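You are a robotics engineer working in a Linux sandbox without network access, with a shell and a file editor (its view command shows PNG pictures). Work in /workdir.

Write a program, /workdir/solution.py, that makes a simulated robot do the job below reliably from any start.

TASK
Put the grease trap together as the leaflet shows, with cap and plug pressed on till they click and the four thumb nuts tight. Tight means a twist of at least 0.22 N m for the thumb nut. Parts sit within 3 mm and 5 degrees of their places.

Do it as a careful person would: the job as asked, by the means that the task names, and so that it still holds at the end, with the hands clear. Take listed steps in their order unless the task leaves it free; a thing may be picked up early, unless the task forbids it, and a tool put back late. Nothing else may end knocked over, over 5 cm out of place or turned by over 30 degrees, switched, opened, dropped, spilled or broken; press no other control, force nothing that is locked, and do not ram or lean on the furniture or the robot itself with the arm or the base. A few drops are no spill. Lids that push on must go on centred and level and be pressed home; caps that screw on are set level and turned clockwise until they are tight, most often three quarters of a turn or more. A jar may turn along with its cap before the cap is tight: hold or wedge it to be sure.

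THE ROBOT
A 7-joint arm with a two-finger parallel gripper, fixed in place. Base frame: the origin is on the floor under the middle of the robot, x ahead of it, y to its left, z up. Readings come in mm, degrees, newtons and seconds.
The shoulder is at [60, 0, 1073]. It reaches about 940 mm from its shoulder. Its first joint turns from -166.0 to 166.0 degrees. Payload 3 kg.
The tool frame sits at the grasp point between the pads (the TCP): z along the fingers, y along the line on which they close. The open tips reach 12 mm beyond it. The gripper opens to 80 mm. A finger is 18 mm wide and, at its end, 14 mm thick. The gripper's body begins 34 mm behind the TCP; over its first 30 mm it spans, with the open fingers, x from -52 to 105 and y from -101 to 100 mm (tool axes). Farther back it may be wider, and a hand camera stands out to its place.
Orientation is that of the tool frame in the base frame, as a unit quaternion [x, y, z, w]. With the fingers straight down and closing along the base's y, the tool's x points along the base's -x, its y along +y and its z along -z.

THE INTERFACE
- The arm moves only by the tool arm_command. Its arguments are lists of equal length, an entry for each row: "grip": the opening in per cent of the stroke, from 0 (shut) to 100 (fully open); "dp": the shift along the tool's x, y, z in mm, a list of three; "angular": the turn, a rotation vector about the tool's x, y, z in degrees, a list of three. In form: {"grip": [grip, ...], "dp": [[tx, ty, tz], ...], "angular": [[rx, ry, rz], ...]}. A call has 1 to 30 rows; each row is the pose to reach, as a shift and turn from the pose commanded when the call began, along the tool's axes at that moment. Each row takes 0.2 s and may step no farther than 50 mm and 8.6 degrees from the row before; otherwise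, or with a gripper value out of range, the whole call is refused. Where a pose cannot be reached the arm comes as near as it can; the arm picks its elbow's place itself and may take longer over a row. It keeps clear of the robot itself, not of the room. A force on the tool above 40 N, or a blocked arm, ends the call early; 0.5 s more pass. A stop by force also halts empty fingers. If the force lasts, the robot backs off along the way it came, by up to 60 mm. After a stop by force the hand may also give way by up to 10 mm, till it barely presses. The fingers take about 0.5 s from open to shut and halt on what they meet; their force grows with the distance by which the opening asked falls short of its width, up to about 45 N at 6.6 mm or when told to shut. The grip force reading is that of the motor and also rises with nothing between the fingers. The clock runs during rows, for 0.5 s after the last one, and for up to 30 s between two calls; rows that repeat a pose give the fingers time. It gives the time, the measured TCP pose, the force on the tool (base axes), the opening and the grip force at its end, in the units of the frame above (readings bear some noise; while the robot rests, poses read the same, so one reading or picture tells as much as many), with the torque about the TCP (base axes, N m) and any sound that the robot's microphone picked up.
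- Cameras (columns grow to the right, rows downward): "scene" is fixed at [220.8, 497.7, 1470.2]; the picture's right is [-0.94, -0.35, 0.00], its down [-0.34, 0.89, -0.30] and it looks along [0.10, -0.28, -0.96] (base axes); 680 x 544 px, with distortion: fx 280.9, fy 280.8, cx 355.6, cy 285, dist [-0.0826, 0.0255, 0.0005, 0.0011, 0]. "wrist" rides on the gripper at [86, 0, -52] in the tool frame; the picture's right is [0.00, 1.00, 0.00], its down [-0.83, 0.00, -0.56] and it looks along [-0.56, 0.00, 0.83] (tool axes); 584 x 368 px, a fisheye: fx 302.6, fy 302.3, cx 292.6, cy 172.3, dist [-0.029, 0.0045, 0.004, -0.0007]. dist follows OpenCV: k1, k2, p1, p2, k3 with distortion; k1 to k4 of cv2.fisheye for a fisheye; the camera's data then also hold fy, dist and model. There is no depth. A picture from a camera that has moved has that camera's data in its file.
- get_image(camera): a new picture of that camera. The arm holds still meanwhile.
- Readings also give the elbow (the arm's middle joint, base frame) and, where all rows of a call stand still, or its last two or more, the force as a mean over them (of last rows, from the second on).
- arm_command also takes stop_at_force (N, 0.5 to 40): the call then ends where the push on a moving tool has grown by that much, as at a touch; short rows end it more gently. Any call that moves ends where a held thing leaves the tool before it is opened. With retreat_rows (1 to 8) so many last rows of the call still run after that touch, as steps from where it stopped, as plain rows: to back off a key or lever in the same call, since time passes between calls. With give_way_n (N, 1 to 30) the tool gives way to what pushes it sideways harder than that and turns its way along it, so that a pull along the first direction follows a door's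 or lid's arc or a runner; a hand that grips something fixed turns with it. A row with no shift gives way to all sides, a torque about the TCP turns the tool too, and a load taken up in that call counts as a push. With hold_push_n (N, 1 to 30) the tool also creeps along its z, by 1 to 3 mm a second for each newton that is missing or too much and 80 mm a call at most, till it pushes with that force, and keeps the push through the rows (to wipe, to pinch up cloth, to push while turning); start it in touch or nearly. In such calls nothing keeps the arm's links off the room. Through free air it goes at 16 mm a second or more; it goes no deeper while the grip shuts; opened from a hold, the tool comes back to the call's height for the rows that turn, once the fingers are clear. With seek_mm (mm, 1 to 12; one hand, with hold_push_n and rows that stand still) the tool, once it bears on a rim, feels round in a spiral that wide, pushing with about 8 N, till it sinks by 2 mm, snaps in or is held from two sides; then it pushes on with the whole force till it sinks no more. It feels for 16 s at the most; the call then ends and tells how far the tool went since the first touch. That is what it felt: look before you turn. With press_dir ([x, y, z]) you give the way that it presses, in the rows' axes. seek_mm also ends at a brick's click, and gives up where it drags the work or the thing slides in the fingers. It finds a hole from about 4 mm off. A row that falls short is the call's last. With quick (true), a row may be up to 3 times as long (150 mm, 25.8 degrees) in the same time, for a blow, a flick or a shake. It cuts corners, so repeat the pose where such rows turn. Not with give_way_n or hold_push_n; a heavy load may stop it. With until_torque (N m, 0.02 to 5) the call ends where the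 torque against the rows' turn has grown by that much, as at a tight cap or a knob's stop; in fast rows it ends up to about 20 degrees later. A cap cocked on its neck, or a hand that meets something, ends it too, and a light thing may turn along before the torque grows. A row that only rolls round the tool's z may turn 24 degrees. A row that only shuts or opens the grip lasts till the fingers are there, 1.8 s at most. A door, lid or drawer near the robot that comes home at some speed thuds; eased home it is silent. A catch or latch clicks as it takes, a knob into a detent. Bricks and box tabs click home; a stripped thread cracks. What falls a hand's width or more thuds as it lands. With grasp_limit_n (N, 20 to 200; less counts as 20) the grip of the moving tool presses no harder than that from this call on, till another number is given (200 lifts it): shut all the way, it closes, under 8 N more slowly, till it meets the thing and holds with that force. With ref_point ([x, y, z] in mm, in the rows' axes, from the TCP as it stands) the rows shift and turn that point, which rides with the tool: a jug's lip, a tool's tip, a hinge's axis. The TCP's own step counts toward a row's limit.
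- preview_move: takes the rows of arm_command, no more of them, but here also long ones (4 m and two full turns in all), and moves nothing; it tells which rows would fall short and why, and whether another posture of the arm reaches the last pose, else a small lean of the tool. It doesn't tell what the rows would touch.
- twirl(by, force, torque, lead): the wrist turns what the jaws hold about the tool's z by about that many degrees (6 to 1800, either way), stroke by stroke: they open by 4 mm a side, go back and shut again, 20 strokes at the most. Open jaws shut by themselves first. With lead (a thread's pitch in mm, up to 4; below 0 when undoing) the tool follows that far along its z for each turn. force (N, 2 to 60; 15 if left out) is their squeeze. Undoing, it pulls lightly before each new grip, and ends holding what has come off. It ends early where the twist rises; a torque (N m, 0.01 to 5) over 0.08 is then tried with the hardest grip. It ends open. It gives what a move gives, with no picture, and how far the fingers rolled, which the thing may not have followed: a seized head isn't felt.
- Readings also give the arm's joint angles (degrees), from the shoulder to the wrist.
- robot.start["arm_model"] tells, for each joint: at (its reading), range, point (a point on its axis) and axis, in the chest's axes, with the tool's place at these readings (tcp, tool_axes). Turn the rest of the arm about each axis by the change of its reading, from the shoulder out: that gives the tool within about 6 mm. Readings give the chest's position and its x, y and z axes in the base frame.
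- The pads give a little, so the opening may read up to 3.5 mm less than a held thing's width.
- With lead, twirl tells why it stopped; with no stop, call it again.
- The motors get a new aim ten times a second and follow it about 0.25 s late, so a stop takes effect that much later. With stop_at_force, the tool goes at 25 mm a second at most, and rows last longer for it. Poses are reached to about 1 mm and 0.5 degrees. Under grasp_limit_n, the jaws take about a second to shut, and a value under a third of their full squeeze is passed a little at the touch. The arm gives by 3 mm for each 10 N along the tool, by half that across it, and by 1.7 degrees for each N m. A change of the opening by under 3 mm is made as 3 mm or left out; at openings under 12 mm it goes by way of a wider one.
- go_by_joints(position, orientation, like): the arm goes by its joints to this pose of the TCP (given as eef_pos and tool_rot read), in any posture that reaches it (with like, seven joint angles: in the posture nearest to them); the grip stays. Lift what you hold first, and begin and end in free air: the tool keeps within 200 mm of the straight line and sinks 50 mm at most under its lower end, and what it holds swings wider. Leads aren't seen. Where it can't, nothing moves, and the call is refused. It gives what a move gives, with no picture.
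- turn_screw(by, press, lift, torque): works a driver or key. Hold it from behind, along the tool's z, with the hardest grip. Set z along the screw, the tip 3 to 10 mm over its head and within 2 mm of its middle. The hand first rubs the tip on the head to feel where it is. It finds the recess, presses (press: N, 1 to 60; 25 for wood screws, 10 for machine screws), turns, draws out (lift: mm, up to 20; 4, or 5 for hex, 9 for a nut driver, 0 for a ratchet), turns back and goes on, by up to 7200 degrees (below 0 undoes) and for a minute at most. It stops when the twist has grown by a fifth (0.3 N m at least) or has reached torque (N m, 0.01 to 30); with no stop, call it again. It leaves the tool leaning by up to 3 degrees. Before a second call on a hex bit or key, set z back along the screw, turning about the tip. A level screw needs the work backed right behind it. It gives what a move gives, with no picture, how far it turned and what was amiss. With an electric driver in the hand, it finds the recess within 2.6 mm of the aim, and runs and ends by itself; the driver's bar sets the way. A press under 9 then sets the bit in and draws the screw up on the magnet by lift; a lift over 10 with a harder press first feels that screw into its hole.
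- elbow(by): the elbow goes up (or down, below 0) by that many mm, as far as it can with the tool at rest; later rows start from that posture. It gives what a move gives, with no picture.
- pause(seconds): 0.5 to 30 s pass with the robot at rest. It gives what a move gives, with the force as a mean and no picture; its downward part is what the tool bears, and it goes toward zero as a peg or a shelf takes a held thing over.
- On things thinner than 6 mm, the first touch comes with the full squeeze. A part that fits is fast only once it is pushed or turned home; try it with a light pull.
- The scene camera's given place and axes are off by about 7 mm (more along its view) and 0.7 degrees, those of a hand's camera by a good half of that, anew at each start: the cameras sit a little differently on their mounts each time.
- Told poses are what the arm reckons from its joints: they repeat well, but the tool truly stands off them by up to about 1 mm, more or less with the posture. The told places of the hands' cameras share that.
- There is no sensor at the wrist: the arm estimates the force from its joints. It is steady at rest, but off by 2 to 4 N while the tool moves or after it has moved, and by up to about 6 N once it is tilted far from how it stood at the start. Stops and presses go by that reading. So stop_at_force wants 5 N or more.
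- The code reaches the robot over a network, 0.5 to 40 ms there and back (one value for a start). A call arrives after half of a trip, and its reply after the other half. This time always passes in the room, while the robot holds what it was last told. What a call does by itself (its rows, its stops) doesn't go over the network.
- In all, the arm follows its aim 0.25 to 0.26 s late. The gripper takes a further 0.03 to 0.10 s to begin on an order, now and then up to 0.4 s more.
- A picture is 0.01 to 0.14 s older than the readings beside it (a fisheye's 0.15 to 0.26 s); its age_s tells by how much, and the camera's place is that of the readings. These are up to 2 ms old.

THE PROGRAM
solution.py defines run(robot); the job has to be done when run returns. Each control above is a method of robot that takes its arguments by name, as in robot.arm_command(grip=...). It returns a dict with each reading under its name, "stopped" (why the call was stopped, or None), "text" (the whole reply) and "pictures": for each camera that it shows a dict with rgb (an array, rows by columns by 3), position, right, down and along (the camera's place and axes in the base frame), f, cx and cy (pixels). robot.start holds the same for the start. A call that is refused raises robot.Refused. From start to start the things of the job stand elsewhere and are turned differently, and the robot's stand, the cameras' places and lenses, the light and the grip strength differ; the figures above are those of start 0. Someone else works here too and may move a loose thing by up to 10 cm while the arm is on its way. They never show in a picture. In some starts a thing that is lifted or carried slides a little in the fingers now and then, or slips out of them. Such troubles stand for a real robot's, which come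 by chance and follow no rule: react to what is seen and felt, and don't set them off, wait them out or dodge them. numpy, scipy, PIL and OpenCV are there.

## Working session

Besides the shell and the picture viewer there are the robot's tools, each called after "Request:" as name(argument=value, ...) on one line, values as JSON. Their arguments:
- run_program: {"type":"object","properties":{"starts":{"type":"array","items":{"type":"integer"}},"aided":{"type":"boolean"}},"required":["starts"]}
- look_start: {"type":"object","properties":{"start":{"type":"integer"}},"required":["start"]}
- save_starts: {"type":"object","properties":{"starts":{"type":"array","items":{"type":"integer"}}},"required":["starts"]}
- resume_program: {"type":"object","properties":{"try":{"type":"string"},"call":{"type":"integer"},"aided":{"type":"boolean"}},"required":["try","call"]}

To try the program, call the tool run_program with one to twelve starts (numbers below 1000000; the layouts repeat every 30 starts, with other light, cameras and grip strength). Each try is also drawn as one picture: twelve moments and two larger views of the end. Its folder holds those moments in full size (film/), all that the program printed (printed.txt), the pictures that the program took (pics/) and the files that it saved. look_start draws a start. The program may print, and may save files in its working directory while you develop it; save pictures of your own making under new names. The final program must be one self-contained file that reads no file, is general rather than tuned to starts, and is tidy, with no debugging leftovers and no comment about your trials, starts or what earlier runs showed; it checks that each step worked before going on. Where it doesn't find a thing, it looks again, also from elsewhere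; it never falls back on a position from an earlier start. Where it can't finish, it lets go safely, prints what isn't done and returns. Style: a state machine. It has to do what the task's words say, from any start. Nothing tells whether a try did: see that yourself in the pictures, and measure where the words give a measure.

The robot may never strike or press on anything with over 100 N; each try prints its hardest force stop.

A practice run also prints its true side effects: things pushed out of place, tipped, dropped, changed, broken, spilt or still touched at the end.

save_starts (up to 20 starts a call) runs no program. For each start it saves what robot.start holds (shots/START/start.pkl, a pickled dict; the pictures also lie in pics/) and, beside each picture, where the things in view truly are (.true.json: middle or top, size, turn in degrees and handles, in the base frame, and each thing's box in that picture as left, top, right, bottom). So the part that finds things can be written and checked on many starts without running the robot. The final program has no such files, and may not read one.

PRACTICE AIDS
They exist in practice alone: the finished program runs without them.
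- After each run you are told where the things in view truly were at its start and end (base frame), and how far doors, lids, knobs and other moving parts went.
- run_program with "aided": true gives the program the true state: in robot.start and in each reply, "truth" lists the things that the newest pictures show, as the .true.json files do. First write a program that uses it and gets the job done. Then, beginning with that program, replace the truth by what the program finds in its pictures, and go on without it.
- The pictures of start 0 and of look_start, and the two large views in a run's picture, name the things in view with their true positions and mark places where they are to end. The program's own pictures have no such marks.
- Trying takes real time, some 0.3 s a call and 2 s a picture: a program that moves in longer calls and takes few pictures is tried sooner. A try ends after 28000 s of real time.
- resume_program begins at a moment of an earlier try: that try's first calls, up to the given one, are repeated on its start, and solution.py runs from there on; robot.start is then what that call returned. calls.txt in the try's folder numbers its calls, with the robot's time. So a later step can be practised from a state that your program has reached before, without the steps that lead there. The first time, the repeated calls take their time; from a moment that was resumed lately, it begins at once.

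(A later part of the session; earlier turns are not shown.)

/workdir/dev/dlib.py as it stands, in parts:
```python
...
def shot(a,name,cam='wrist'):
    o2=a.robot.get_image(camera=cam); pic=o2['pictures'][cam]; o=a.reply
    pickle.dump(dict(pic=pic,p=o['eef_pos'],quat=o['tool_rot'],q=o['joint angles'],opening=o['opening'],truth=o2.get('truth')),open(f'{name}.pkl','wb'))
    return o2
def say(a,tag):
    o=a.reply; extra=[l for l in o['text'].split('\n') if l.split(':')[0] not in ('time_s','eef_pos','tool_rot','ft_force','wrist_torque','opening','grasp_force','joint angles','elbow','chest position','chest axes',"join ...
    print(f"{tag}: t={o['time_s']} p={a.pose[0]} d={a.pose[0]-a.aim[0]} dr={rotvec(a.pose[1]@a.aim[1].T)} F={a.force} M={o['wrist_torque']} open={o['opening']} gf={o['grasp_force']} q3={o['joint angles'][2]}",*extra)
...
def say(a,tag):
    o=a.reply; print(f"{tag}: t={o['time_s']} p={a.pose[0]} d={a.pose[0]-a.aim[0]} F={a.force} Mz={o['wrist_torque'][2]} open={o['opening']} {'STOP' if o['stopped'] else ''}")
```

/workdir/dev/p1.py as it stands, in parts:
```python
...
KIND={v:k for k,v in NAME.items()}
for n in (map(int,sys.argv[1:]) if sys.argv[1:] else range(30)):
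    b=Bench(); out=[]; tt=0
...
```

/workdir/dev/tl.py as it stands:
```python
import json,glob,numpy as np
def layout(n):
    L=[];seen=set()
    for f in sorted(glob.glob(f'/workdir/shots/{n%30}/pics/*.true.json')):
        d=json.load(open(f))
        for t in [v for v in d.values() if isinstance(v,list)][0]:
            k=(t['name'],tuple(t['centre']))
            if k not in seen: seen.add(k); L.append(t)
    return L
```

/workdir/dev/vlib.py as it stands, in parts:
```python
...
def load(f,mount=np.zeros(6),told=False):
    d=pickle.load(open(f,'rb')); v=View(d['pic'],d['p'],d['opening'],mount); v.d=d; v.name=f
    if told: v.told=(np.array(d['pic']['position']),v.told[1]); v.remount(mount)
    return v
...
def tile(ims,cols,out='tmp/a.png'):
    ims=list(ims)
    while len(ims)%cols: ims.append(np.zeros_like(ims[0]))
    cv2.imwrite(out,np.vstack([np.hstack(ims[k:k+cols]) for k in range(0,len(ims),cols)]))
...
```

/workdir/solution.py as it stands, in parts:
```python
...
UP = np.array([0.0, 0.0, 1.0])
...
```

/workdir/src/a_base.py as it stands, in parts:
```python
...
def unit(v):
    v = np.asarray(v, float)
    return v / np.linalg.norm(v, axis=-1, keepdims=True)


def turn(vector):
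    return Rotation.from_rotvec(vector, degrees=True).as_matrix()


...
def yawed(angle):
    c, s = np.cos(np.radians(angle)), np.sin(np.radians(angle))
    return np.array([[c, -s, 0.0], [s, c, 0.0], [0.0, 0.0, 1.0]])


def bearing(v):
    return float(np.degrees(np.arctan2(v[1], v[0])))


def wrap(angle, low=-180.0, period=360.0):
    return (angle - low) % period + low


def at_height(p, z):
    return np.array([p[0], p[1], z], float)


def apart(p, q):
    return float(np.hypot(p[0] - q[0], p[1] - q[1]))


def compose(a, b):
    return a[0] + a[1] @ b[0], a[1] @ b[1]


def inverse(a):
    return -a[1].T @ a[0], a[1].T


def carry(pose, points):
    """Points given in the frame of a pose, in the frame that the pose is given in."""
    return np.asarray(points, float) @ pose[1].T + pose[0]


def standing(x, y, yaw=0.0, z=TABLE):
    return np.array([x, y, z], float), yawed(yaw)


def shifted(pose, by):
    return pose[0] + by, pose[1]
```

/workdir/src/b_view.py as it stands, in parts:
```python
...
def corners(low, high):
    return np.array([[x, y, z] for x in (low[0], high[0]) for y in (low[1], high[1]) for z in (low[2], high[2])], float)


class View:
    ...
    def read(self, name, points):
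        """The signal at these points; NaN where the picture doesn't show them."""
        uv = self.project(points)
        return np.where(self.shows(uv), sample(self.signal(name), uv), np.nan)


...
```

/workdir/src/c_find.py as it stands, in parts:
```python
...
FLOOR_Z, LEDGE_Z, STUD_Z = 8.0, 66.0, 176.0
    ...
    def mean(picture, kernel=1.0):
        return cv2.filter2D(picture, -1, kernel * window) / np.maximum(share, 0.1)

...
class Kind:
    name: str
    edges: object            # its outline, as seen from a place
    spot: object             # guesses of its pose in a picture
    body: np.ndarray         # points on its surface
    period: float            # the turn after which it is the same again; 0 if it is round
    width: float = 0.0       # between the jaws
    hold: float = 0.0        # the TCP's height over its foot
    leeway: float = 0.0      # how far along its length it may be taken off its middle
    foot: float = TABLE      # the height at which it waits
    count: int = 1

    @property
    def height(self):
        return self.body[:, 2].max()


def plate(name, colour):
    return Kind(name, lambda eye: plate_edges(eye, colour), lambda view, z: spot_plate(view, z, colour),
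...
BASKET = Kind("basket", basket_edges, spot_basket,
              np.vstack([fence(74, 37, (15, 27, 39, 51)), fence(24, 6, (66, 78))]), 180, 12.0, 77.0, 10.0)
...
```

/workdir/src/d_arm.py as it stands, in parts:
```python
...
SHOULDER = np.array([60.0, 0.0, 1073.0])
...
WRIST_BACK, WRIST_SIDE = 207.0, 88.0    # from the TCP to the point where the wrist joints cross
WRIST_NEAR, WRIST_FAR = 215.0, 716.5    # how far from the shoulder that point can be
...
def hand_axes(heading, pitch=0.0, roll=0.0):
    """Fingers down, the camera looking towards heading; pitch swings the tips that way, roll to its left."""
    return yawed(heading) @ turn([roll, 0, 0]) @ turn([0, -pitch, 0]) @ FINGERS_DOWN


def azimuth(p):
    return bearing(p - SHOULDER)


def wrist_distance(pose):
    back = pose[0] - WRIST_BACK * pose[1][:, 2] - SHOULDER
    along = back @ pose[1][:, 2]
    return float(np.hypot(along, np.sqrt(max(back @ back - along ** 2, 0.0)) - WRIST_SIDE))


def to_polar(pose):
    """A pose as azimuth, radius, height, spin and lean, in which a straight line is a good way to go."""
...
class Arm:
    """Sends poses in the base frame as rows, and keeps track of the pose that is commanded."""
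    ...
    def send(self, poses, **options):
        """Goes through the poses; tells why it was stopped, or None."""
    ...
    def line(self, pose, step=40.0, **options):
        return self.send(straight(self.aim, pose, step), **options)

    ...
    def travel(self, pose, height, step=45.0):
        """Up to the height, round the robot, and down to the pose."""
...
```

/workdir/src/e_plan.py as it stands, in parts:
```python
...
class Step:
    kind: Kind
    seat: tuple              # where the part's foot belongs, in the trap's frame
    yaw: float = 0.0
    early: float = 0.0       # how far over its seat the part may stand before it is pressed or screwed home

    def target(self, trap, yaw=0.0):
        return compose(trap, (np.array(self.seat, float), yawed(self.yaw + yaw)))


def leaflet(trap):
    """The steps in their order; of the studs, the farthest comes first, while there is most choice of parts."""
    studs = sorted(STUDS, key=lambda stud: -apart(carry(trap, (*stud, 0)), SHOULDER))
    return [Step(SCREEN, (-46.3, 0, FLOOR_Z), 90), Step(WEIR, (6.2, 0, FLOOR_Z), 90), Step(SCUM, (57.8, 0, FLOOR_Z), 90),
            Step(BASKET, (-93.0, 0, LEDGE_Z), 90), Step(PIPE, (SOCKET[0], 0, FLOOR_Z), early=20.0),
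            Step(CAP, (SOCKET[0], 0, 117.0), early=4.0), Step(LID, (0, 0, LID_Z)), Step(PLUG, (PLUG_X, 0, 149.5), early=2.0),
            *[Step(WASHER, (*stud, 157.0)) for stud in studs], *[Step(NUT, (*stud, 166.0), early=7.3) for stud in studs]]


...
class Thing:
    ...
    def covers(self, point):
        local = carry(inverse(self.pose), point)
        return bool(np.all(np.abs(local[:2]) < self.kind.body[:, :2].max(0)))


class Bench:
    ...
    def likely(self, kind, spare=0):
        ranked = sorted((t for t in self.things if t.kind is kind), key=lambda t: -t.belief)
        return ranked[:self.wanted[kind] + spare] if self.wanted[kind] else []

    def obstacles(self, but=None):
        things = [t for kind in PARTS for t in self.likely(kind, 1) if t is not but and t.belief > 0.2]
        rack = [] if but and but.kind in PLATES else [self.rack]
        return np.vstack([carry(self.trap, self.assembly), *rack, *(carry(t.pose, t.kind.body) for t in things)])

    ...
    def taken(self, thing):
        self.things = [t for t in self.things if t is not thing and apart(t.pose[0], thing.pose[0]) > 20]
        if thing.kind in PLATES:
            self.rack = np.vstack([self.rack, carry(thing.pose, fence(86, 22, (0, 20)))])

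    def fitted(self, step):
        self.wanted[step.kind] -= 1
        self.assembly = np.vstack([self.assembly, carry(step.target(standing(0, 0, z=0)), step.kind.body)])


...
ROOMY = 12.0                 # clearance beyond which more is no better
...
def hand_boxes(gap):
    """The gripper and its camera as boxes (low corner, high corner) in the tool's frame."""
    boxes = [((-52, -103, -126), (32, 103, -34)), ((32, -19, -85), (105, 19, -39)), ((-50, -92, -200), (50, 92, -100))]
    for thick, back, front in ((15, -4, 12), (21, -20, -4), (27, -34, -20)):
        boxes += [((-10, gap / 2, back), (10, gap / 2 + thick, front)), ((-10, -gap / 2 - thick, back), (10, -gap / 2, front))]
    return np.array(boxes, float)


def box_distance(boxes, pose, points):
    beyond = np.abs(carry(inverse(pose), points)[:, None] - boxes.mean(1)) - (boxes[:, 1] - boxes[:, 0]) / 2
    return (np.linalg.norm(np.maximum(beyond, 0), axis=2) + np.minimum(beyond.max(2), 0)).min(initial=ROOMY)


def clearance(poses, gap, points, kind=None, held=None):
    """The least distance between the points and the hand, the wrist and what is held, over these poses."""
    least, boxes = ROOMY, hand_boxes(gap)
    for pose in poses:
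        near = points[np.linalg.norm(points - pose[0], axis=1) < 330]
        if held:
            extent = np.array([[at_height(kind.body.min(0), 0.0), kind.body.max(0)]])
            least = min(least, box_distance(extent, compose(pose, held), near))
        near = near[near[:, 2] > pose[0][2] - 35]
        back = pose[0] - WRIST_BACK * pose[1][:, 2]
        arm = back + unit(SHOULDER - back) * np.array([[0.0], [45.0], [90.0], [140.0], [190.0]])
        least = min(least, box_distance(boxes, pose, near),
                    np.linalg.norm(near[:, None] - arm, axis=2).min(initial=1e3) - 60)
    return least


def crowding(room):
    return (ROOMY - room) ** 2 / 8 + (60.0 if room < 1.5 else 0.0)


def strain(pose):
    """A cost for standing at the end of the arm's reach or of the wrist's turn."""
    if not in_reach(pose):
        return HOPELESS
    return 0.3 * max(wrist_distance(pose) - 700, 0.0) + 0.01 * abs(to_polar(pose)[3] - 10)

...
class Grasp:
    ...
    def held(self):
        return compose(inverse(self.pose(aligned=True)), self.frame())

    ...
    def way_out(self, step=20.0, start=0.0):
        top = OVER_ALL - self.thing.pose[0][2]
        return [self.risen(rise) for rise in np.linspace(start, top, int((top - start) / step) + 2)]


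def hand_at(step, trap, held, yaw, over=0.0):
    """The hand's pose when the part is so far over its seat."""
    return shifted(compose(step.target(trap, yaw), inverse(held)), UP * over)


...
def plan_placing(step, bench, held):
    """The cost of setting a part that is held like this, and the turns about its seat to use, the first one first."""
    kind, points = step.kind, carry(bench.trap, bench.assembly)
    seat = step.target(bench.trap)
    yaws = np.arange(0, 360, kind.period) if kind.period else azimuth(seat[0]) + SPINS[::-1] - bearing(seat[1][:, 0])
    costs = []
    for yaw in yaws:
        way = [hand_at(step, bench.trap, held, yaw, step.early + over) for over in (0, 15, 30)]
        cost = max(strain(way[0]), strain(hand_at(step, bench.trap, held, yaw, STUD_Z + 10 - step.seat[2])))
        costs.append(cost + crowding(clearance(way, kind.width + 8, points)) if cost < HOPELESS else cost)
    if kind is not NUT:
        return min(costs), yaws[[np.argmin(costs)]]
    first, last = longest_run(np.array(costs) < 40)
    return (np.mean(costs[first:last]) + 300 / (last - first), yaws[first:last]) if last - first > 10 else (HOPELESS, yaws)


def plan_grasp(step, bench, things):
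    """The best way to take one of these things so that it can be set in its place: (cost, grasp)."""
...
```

View /workdir/tmp/a.png

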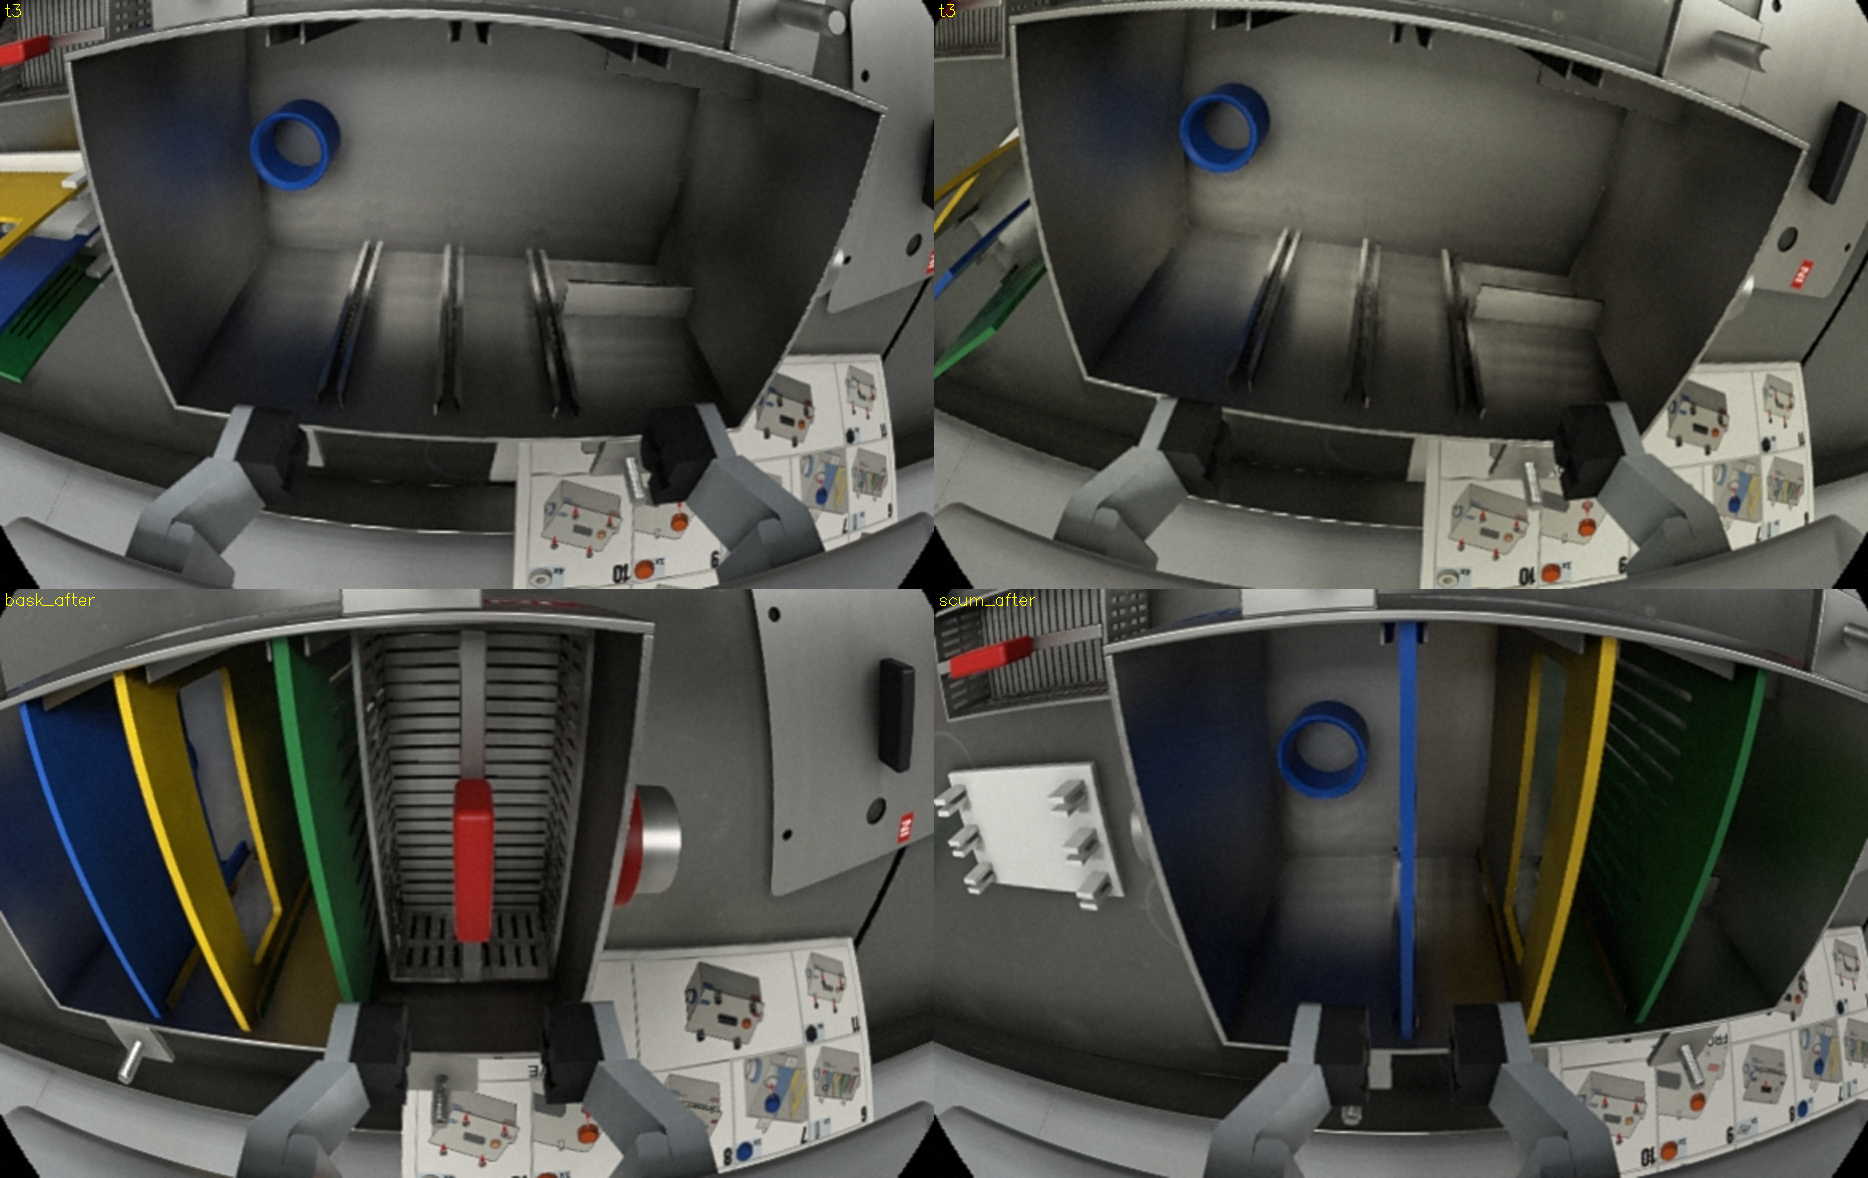

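```bash
cd /workdir; python3 - <<'EOF'
s=open('src/e_plan.py').read()
a=s.index('def box_distance'); b=s.index('def crowding')
s=s[:a]+'''def box_distance(boxes, pose, points):
    """How far the nearest point is from boxes that stand at a pose; below zero if it is inside."""
    local = carry(inverse(pose), points).T
    beyond = np.abs(local[:, None] - boxes.mean(1).T[..., None]) - np.ptp(boxes, axis=1).T[..., None] / 2
    deepest = beyond.max(0).min(initial=ROOMY)
    return deepest if deepest < 0 else np.sqrt((np.maximum(beyond, 0) ** 2).sum(0).min(initial=ROOMY ** 2))


def clearance(poses, gap, points, kind=None, held=None):
    """The least distance between the points and the hand, the wrist and what is held, over these poses."""
    least, boxes = ROOMY, hand_boxes(gap)
    spread = np.hypot(*(points - poses[0][0]).T[:2])
    for pose in poses:
        drift = apart(pose[0], poses[0][0])
        if held:
            part = compose(pose, held)
            near = points[(spread < drift + kind.size + 70) & (points[:, 2] > part[0][2] - 40)]
            least = min(least, box_distance(kind.extent[None], part, near))
        near = points[(spread < drift + 190) & (points[:, 2] > pose[0][2] - 30)]
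        least = min(least, box_distance(boxes, pose, near))
        back = pose[0] - WRIST_BACK * pose[1][:, 2]
        near, way = points[points[:, 2] > back[2] - 75] - back, unit(SHOULDER - back)
        off_arm = near - np.clip(near @ way, 0, 200)[:, None] * way
        least = min(least, np.sqrt((off_arm.T ** 2).sum(0).min(initial=1e6)) - 60)
        if least < -8:
            break
    return least


'''+s[b:]
s=s.replace('''    """The hand's pose when the part is so far over its seat."""
    return shifted(compose(step.target(trap, yaw), inverse(held)), UP * over)
''','''    """The hand's pose when the part is so far over its seat, tilted no more than the arm's length asks for."""
    place, axes = shifted(step.target(trap, yaw), UP * over)
    for tilt in np.arange(0.0, step.tilt + 0.1, 0.5):
        pose = compose((place, turn(-tilt * yawed(azimuth(place))[:, 1]) @ axes), inverse(held))
        if wrist_distance(pose) < WRIST_FAR - 3:
            break
    return pose
''')
s=s.replace('''is pressed or screwed home
''','''is pressed or screwed home
    tilt: float = 0.0        # how far it may be tilted on its way in
''').replace("Step(BASKET, (-93.0, 0, LEDGE_Z), 90)","Step(BASKET, (-92.7, 0, LEDGE_Z), 90, tilt=6.0)")
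s=s.replace('''    kind, points = step.kind, carry(bench.trap, bench.assembly)
''','''    kind, points = step.kind, carry(bench.trap, bench.assembly[bench.assembly[:, 2] > step.seat[2] + 1])
''')
s=s.replace("STUD_Z + 10 - step.seat[2])","step.hover)")
s=s.replace('''    def target(self, trap''','''    @property
    def hover(self):
        """How far over its seat the part is clear of the whole trap."""
        return STUD_Z + 19 - self.seat[2]

    def target(self, trap''')
open('src/e_plan.py','w').write(s)
s=open('src/c_find.py').read()
s=s.replace('''    @property
    def height(self):
        return self.body[:, 2].max()
''','''    def __post_init__(self):
        self.extent = np.array([at_height(self.body.min(0), 0.0), self.body.max(0)])
        self.size, self.height = np.hypot(*self.extent[1, :2]), self.extent[1, 2]
''')
open('src/c_find.py','w').write(s)
EOF
sed -i 's/np.abs(local\[:2\]) < self.kind.body\[:, :2\].max(0)/np.abs(local[:2]) < self.kind.extent[1, :2]/' src/e_plan.py
(python3 dev/p1.py 0 1 2 3 4 5 6 7 8 9 10 11 12 13 14 > tmp/p1a.txt &  python3 dev/p1.py 15 16 17 18 19 20 21 22 23 24 25 26 27 28 29 > tmp/p1b.txt; wait); cat tmp/p1a.txt tmp/p1b.txt | sed 's/scum \[4 p-4\] //; s/baske\[[234] p-4\] //; s/dip p\[[45] p-*4\] *//'
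```

```text
0 2s baske[8 p-4] plug[4 p8] washe[4 p8 C2] washe[2 p4 C4] washe[0 C2] washe[1 C4] thumb[16 p8 run140] thumb[15 p16 run280]
1 2s scree[21 p12 o-30 c6] scum [6 p-4] lid[9 p12] washe[6 p12 C6] washe[0 C2] washe[4 p8 s C3] thumb[20 p16 run130] thumb[12 p8 s run280] thumb[12 p12 s run280]
2 3s scree[20 r-3 o-15 c4] lid[22 p24 o-8] washe[12 p-20 C8] washe[4 p8 s C3] washe[6 p12 s C3] washe[8 p12 s C2] thumb[28 p24 run100] thumb[18 p12 run140]
3 2s baske[7 p-4] plug[2 p4] washe[2 p4 C2] washe[1 C4] washe[0 C2] washe[10 p16 s c8 C5]
4 3s scree[10 o-15 c6] lid[5 p8] washe[7 p12 C6] washe[0 C2] washe[3 p4 s C2] washe[24 p20 s c2 C2] thumb[22 p16 s run110] thumb[262 p24 c-26 run280]
5 1s scree[28 p8 r3 o-45 c4] weir [9 p4 c5] scum [10 p-12 o15] washe[0 C2] washe[0 C2] washe[0 C2] washe[1 C2] thumb[8 p4 s run280] thumb[10 p8 s run280]
6 3s washe[1 C2] washe[2 p4 s C3] washe[5 p8 s C2] washe[15 p12 s c4 C2] thumb[10 p8 s run280] thumb[10 p8 s run280]
7 1s scree[19 r3 c4] plug[7 p12 s] washe[0 C2] washe[0 C2] washe[0 C2] washe[7 p12 s C2] thumb[8 p4 s run280]
8 1s washe[0 C2] washe[0 C2] washe[0 C2] washe[5 p8 s C2]
9 3s washe[0 C2] washe[0 C2] washe[0 C2] washe[1 C2] thumb[8 p4 s run280] thumb[18 p4 s c3 run280] thumb[8 p4 s run280]
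10 3s scree[44 p12 r9 o-45 c3 C8] weir [15 p4 o-45 c6] scum [23 p-16 r-3 o15] baske[8 p-4 o7] washe[4 p8 C4] washe[4 p8 C4] washe[0 C2] washe[87 p12 s c-1 C3] thumb[18 p12 s run130] thumb[17 p8 s run130] thumb[10 p8 s run280]
11 1s scree[14 r-3 c5] washe[0 C2] washe[0 C2] washe[0 C2] washe[4 p8 s C2] thumb[8 p4 s run280]
12 3s scree[51 p8 r15 o-45 c2] weir [15 p4 o-30 c5] scum [21 p-16 r-3 o15] washe[0 C2] washe[0 C2] washe[0 C2] washe[0 C2] thumb[11 p8 s run280]
13 1s cap[4 p4 s] lid[15 r-6] washe[0 C2] washe[0 C2] washe[0 C2] washe[3 p4 s C2] thumb[13 p12 s run280]
14 1s washe[2 p4 C2] washe[0 C2] washe[0 C2] washe[2 C2] thumb[10 p8 s run280]
15 1s scree[17 p4 o-45 c5] scum [5 o30] washe[7 p12 C6] washe[4 p8 C4] washe[0 C2] washe[7 p12 s C2] thumb[22 p16 run110] thumb[17 p8 s run130]
16 2s scree[29 p-8 r-6 c3] washe[0 C2] washe[1 C2] washe[6 p12 s C4] washe[7 p12 s C2] thumb[12 p12 s run280]
17 1s washe[0 C2] washe[0 C2] washe[1 C2] washe[6 p12 s C2] thumb[10 p8 s run280]
18 2s scree[41 p16 r9 o-30 c3] scum [14 r-3 o30] lid[3 p4] washe[2 p4 C2] washe[1 C2] washe[6 p12 s C3] washe[12 p4 s c4 C2] thumb[12 p8 s run280] thumb[12 p8 s run280]
19 3s baske[15 p-8 r6] lid[16 p-24] plug[15 p24] washe[2 p4 C2] washe[0 C2] washe[0 C2] washe[5 p8 s C2] thumb[14 p4 run170] thumb[9 p4 s run280]
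20 4s scree[33 p8 r-6 o-30 c3] scum [7 o30] lid[11 p20] washe[6 p12 C6] washe[4 p8 C4] washe[1 C2] washe[18 p16 s c3 C2] thumb[21 p12 s run110] thumb[16 p8 run140]
21 1s washe[0 C2] washe[0 C2] washe[0 C2] washe[6 p12 s C2]
22 1s washe[2 p4 C2] washe[0 C2] washe[6 p8 s C3] washe[164 p24 c-15 C2] thumb[10 p4 s run280]
23 2s scum [3 p-4] plug[18 p8 s c2] washe[0 C2] washe[0 C2] washe[1 C2] washe[85 p12 s c0 C2] thumb[8 p-4 s run280] thumb[8 p4 s run280] thumb[11 p8 s run280]
24 1s plug[2 p4 s] washe[0 C2] washe[0 C2] washe[0 C2] washe[0 C2] thumb[8 p4 s run280]
25 1s scree[18 p12 o-30 c5] scum [7 o30] baske[8 p-4] plug[4 p8] washe[6 p12 C4] washe[2 p4 C3] washe[0 C3] washe[0 C4] thumb[21 p16 run120]
26 1s washe[0 C2] washe[0 C2] washe[6 p12 s C3] washe[10 p-12 C4] thumb[11 p8 s run280]
27 3s scree[17 o-30 c4] lid NONE washe[3 p4 C2] washe[3 p4 s C3] washe[8 p4 s c5 C2] washe[9 p16 s C2] thumb[15 p8 s run160] thumb[13 p8 s run280] thumb[8 p4 s run280]
28 4s scree[33 p-8 r-9 c3] scum [8 p-4] lid[28 r-15] washe[4 p8 C2] washe[0 C2] washe[0 C2] washe[4 p8 s C2] thumb[18 p12 run140] thumb[18 p8 s c5 run255] thumb[10 p8 s run280]
29 1s washe[0 C2] washe[0 C2] washe[0 C2] washe[2 C2] thumb[12 p12 s run280]
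```

```bash
cd /workdir; cat > dev/p3.py <<'EOF'
exec(open('dev/p1.py').read().split('for n in')[0])
ims=[]
for n in map(int,sys.argv[1:]):
    b=Bench()
    for t in layout(n):
        k=KIND[t['name']]; p=standing(*t['centre'][:2],t['yaw']+(90 if k is BASKET else 0),k.foot)
        if k is TRAP: b.trap=p
        else: b.things.append(Thing(k,p,1.5))
    im=np.full((620,620,3),255,np.uint8); R=yawed(-azimuth(b.trap[0]))
    def px(P): Q=(np.atleast_2d(P)-SHOULDER)@R.T; return np.c_[310-Q[:,1]*.6,(1050-Q[:,0])*.7*6/7].astype(int)
    for r in (700,800,880): cv2.circle(im,(310,630),int(r*.6),(200,200,200),1)
    for t in b.things:
        for p in px(carry(t.pose,t.kind.body)): cv2.circle(im,tuple(p),1,{WASHER:(200,100,0),NUT:(0,0,0),SCREEN:(0,160,0)}.get(t.kind,(150,150,150)),-1)
    for st in leaflet(b.trap):
        L=b.likely(st.kind)
        if not L: continue
        c,g=plan_grasp(st,b,L)
        if g is None: print(n,st.kind.name,'none',apart(L[0].pose[0],SHOULDER),wrap(bearing(L[0].pose[1][:,0])-azimuth(L[0].pose[0])),wrap(bearing(b.trap[1][:,0])-azimuth(b.trap[0])),apart(b.trap[0],SHOULDER)); b.fitted(st); b.taken(L[0]); continue
        ob=b.obstacles(g.thing); way=g.way_out()
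        room=clearance(way,st.kind.width+16,ob,st.kind,g.held())
        if room<3.5 and st.kind not in PLATES:
            B=hand_boxes(st.kind.width+16)
            print(n,st.kind.name,'room %.1f'%room,'r=%.0f'%apart(g.thing.pose[0],SHOULDER),'in trap',carry(inverse(b.trap),g.thing.pose[0]),'pitch',g.pitch,'spin %.0f'%to_polar(way[0])[3],'slant',g.slant,'boxes',np.array([min(box_distance(x[None],p,ob) for p in way) for x in B]).round(0))
            for x in B[:3]: cv2.polylines(im,[cv2.convexHull(px(carry(way[0],corners(*x))).astype(np.int32))],True,(0,0,255),1)
        b.taken(g.thing); b.fitted(st)
    for p in px(carry(b.trap,b.assembly)): cv2.circle(im,tuple(p),1,(100,0,100),-1)
    cv2.putText(im,str(n),(5,20),0,.7,(0,0,0),2); ims.append(im)
tile(ims,3)
EOF
python3 dev/p3.py 4 10 22 23 27 20
```

```text
4 washer room 1.7 r=555 in trap [  43.13 -146.37    0.  ] pitch 20 spin -35 slant 1 boxes [ 8. 12. 12. 12.  8. 12.  2. 12.  8.]
4 thumb nut room -26.0 r=861 in trap [-245.37   43.13    0.  ] pitch 24 spin -5 slant 0 boxes [-20.  12. -26.  12.  12.  12.  12.  12.  12.]
10 washer room -1.0 r=561 in trap [  15.56 -149.91    0.  ] pitch 12 spin 5 slant 1 boxes [ 8. 12. 10.  5. 12. -1. 12.  7. 12.]
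22 washer room -14.6 r=847 in trap [178.9 188.8   0. ] pitch 24 spin 35 slant 0 boxes [-26.  -6. -15.  12.  12.  12.  12.  12.  12.]
23 plug room 1.5 r=359 in trap [  -8.6  -155.74    0.  ] pitch 8 spin 15 slant 1 boxes [ 6. 12.  8. 12.  2. 12.  4. 12. 12.]
23 washer room 0.1 r=604 in trap [203.96  24.07   0.  ] pitch 12 spin 125 slant 1 boxes [ 0.  4. 12. 12. 12. 12. 12. 12. 12.]
27 lid none 834.0005995201682 47.06869994251207 -106.30277917336406 685.1583758518901
20 washer room 3.2 r=553 in trap [ -48.79 -173.24    0.  ] pitch 16 spin 15 slant 1 boxes [ 3. 12.  9.  6. 12.  3. 12. 12. 12.]
```

View /workdir/tmp/a.png

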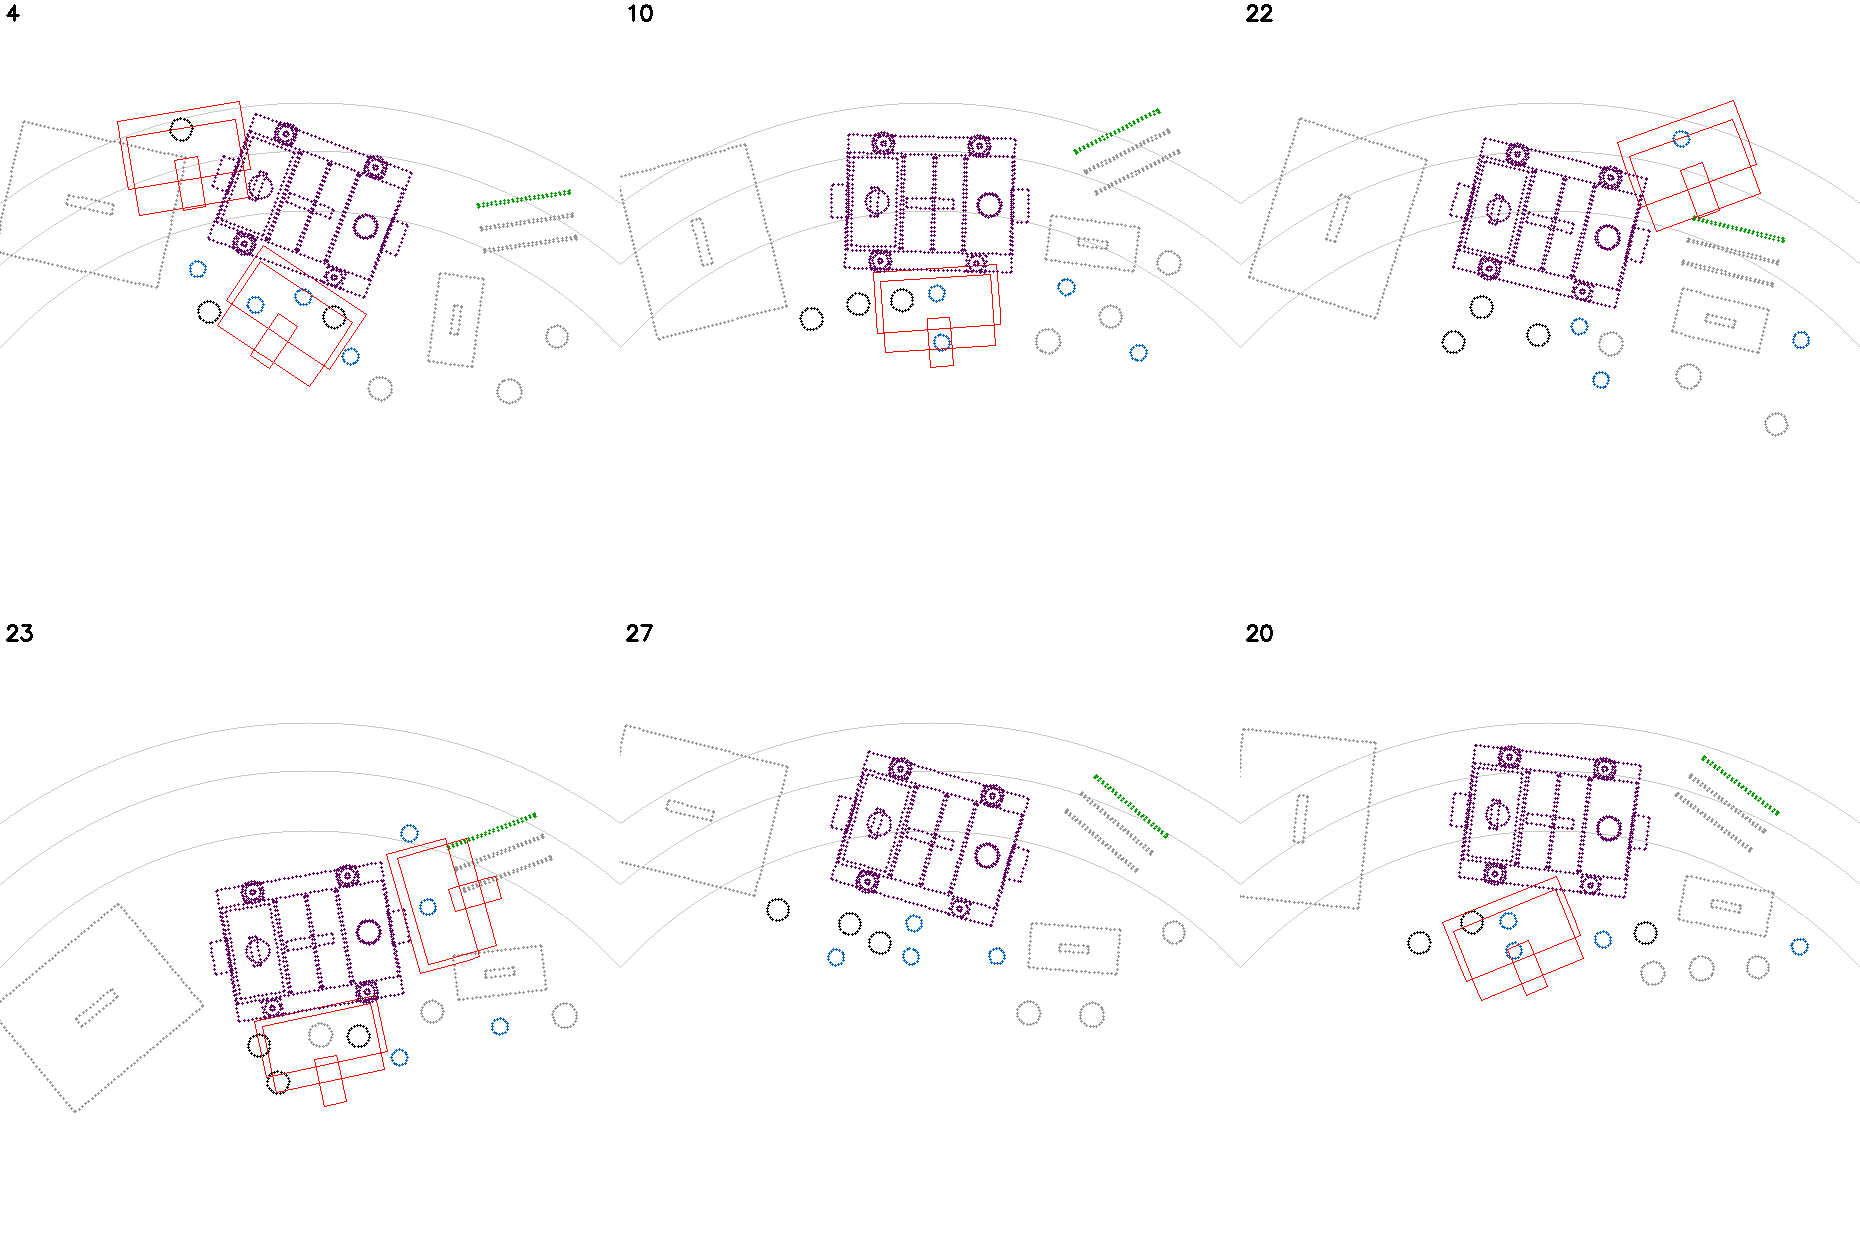

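```bash
cd /workdir; ls runs/014_start45/film runs/006_start9 runs/007_start13 runs/005_start0 | head -80; cat dev/g2.py | head -30
```

```text
runs/005_start0:
calls.txt
film
film.png
l0.pkl
l1.pkl
p0.pkl
p1.pkl
pics
printed.txt
s0.pkl
solution.py
t0.pkl
t1.pkl

runs/006_start9:
calls.txt
film
film.png
l0.pkl
l1.pkl
l2.pkl
l3.pkl
l4.pkl
l5.pkl
l6.pkl
pics
printed.txt
solution.py
t0.pkl
t1.pkl
t2.pkl
t3.pkl
t4.pkl
t5.pkl
t6.pkl
t7.pkl
t8.pkl

runs/007_start13:
bask0.pkl
bask1.pkl
bask2.pkl
calls.txt
cap0.pkl
cap1.pkl
film
film.png
lid0.pkl
lid1.pkl
lid2.pkl
nut0.pkl
nut1.pkl
nut2.pkl
pics
pipe0.pkl
pipe1.pkl
plug0.pkl
plug1.pkl
printed.txt
rack0.pkl
rack1.pkl
rack2.pkl
rack3.pkl
solution.py

runs/014_start45/film:
00_0s.png
01_20s.png
02_41s.png
03_71s.png
04_90s.png
05_117s.png
06_145s.png
07_171s.png
08_206s.png
09_263s.png
10_310s.png
11_352s.png
import sys; sys.path.insert(0,'dev')
from g1 import *
Q=Rz(x[2]); W=lambda P:np.asarray(P,float)@Q.T+[x[0],x[1],0]
def patch(i,cx,cy,z,h=12,sc=4):
    U,V=np.meshgrid(np.arange(-h*sc,h*sc)/sc+cx,cy-np.arange(-h*sc,h*sc)/sc); uv=proj(cams[i],W(np.dstack([U,V,U*0+z])),x[6:]).astype(np.float32)
    return cv2.remap(cams[i].rgb[:,:,::-1],uv[...,0],uv[...,1],cv2.INTER_CUBIC)
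def cross(im):
    im=im.copy();h=im.shape[0]//2; im[h,::3]=(0,255,255); im[::3,h]=(0,255,255); return im
rows=[]
for (cx,cy,z,h,sc) in [(-46,-74,884,12,8),(6,-74,884,12,8),(58,-74,884,12,8),(80,-96,916,12,8),(-80,-96,916,12,8),(104,0,770,32,3)]:
    rows.append(np.hstack([cross(patch(i,cx,cy,z,h,sc)) for i in range(9)]))
cv2.imwrite('tmp/a.png',(255*(np.vstack(rows)/255.)**.7).astype(np.uint8))
# ring
def blue(c): r=c.rgb.astype(np.float32); return r[...,2]-r[...,0]
```

```bash
cd /workdir; cat > dev/x8.py <<'EOF'
def run(robot):
    a=Arm(robot); c=np.array(robot.start['pictures']['scene']['position']); print(c)
    p=np.array([c[0]+20,c[1]+20,1200.]); az=azimuth(p)
    a.gap=40
    a.travel((at_height(p,1100),hand_axes(az)),1040)
    print(a.reply['joint angles'],a.reply['elbow']); a.read(robot.elbow(by=150)); print(a.reply['text'])
    for k,r in enumerate((0,90,180,-90)):
        ax=hand_axes(az,90)@yawed(-r)
        if k==3: a.line((p,hand_axes(az,90)@yawed(-90))); a.line((p,hand_axes(az,90)))
        a.line((p,ax)); a.send([a.aim]*3); say(a,f'h{k}'); shot(a,f'h{k}','scene')
EOF
cat src/a_base.py src/b_view.py src/d_arm.py dev/dlib.py dev/x8.py > solution.py
```

```text
(no output)
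```

Request:
run_program(starts=[0])

```text
start 0: the program ran to its end; ended at 32 s after 16 calls; force stops 0; side effects: none; picture: runs/016_start0/film.png
truly, at the start (base frame, mm): grease trap middle [511.0, 556.0, 828.0], turned -133.0 degrees; screen plate middle [717.0, 416.0, 817.0], turned -22.0 degrees; weir plate middle [689.0, 345.0, 817.0], turned -22.0 degrees; scum plate middle [703.0, 381.0, 817.0], turned -22.0 degrees; strainer basket middle [568.0, 256.0, 779.0], turned -161.0 degrees; dip pipe middle [394.0, 214.0, 799.0], turned -39.0 degrees; trap lid middle [154.0, 715.0, 756.0], turned -143.0 degrees; nylon washer middle [272.0, 575.0, 744.0], turned 125.0 degrees; nylon washer middle [354.0, 346.0, 744.0], turned 147.0 degrees; nylon washer middle [183.0, 435.0, 744.0], turned 64.0 degrees; nylon washer middle [513.0, 96.0, 744.0], turned -177.0 degrees; pipe cap middle [445.0, 327.0, 753.0], turned 159.0 degrees; sampling plug middle [701.0, 203.0, 752.0], turned 93.0 degrees; thumb nut middle [112.0, 477.0, 753.0], turned 78.0 degrees; thumb nut middle [261.0, 456.0, 753.0], turned 142.0 degrees; thumb nut middle [338.0, 432.0, 753.0], turned -30.0 degrees
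truly, at the end (base frame, mm): grease trap middle [511.0, 556.0, 828.0], turned -133.0 degrees; screen plate middle [717.0, 416.0, 817.0], turned -22.0 degrees; weir plate middle [689.0, 345.0, 817.0], turned -22.0 degrees; scum plate middle [703.0, 381.0, 817.0], turned -22.0 degrees; strainer basket middle [568.0, 256.0, 779.0], turned -161.0 degrees; dip pipe middle [394.0, 214.0, 799.0], turned -39.0 degrees; trap lid middle [154.0, 715.0, 756.0], turned -143.0 degrees; nylon washer middle [272.0, 575.0, 744.0], turned 125.0 degrees; nylon washer middle [513.0, 96.0, 744.0], turned -177.0 degrees; pipe cap middle [445.0, 327.0, 753.0], turned 159.0 degrees; sampling plug middle [701.0, 203.0, 752.0], turned 93.0 degrees; thumb nut middle [261.0, 456.0, 753.0], turned 142.0 degrees; thumb nut middle [338.0, 432.0, 753.0], turned -30.0 degrees
[ 220.8  497.7 1470.2]
[64.3, -1.1, 6.4, 115.4, -0.1, 65.7, 0.1] [85.0, 72.9, 1390.0]
   >> 4.3 [ 240.8  517.3 1100.1] [-1.5 -0.7  1.1] ['out of reach, approached as far as the arm can: row 1'] ['out of reach, approached as far as the arm can']
time_s: 4.3
eef_pos: [240.8, 517.3, 1100.1]
tool_rot: [-0.578, 0.816, -0.002, 0.0]
ft_force: [-1.5, -0.7, 1.1]
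wrist_torque: [0.16, -0.25, -0.14]
opening: 40.0
grasp_force: 0.0
joint angles: [64.3, -1.1, 6.5, 115.4, -0.1, 65.7, 0.2]
elbow: [84.9, 71.9, 1391.0]
out of reach, approached as far as the arm can: row 1
chest position: [-0.1, 0.0, 1073.1]
chest axes: [[1.0, 0.0, 0.0], [0.0, 1.0, 0.0], [0.0, 0.0, 1.0]]
h0: t=11.6 p=[ 240.8  517.2 1200.3] d=[ 0.  -0.5  0.3] F=[-2.2  2.6  2.4] Mz=-0.61 open=40.0 
h1: t=16.4 p=[ 240.7  517.8 1199.8] d=[-0.1  0.1 -0.2] F=[-1.6  2.7  2.9] Mz=-0.69 open=40.0 
h2: t=21.5 p=[ 240.3  517.5 1199.6] d=[-0.5 -0.2 -0.4] F=[-2.9  1.5  1.7] Mz=-0.65 open=40.0 
   >> 31.2 [ 241.8  517.9 1200.9] [-2.8  2.4  2.1] ['out of reach, approached as far as the arm can: row 9 (row 9: joint 2, 7 at its end (1 is at the shoulder); short by 1.0 mm and 3.0 degrees)'] ['out of reach, approached as far as the arm can']
h3: t=32.3 p=[ 241.8  517.9 1200.9] d=[1.  0.2 0.9] F=[-2.7  2.3  2.1] Mz=-0.66 open=40.0
```

```bash
cd /workdir; cat > dev/g8.py <<'EOF'
exec(open('dev/vlib.py').read())
ims=[]
for k in range(4):
    d=pickle.load(open(f'runs/016_start0/h{k}.pkl','rb')); P=d['pic']; pose=(np.array(d['p']),Rotation.from_quat(d['quat']).as_matrix())
    A=Rotation.from_matrix(np.column_stack([P['right'],P['down'],P['along']])).as_matrix(); K=np.array([[P['f'],0,P['cx']],[0,P['fy'],P['cy']],[0,0,1]])
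    pr=lambda X:cv2.projectPoints(((X-P['position'])@A),np.zeros(3),np.zeros(3),K,np.array(P['dist']))[0][:,0]
    sc=2.6; im=cv2.resize((255*(P['rgb'][:,:,::-1]/255.)**.7).astype(np.uint8),None,fx=sc,fy=sc,interpolation=cv2.INTER_CUBIC)
    for b in hand_boxes(40):
        C=corners(*b); uv=(pr(carry(pose,C))+.5)*sc
        for i in range(8):
            for j in range(i):
                if (C[i]!=C[j]).sum()==1: cv2.line(im,tuple(uv[i].astype(int)),tuple(uv[j].astype(int)),(0,0,255),1)
    c=(pr(carry(pose,[[0,0,-90]]))[0])*sc; ims.append(cv2.getRectSubPix(im,(860,760),tuple(map(float,c))))
tile(ims,2)
EOF
python3 dev/g8.py
```

```text
(no output)
```

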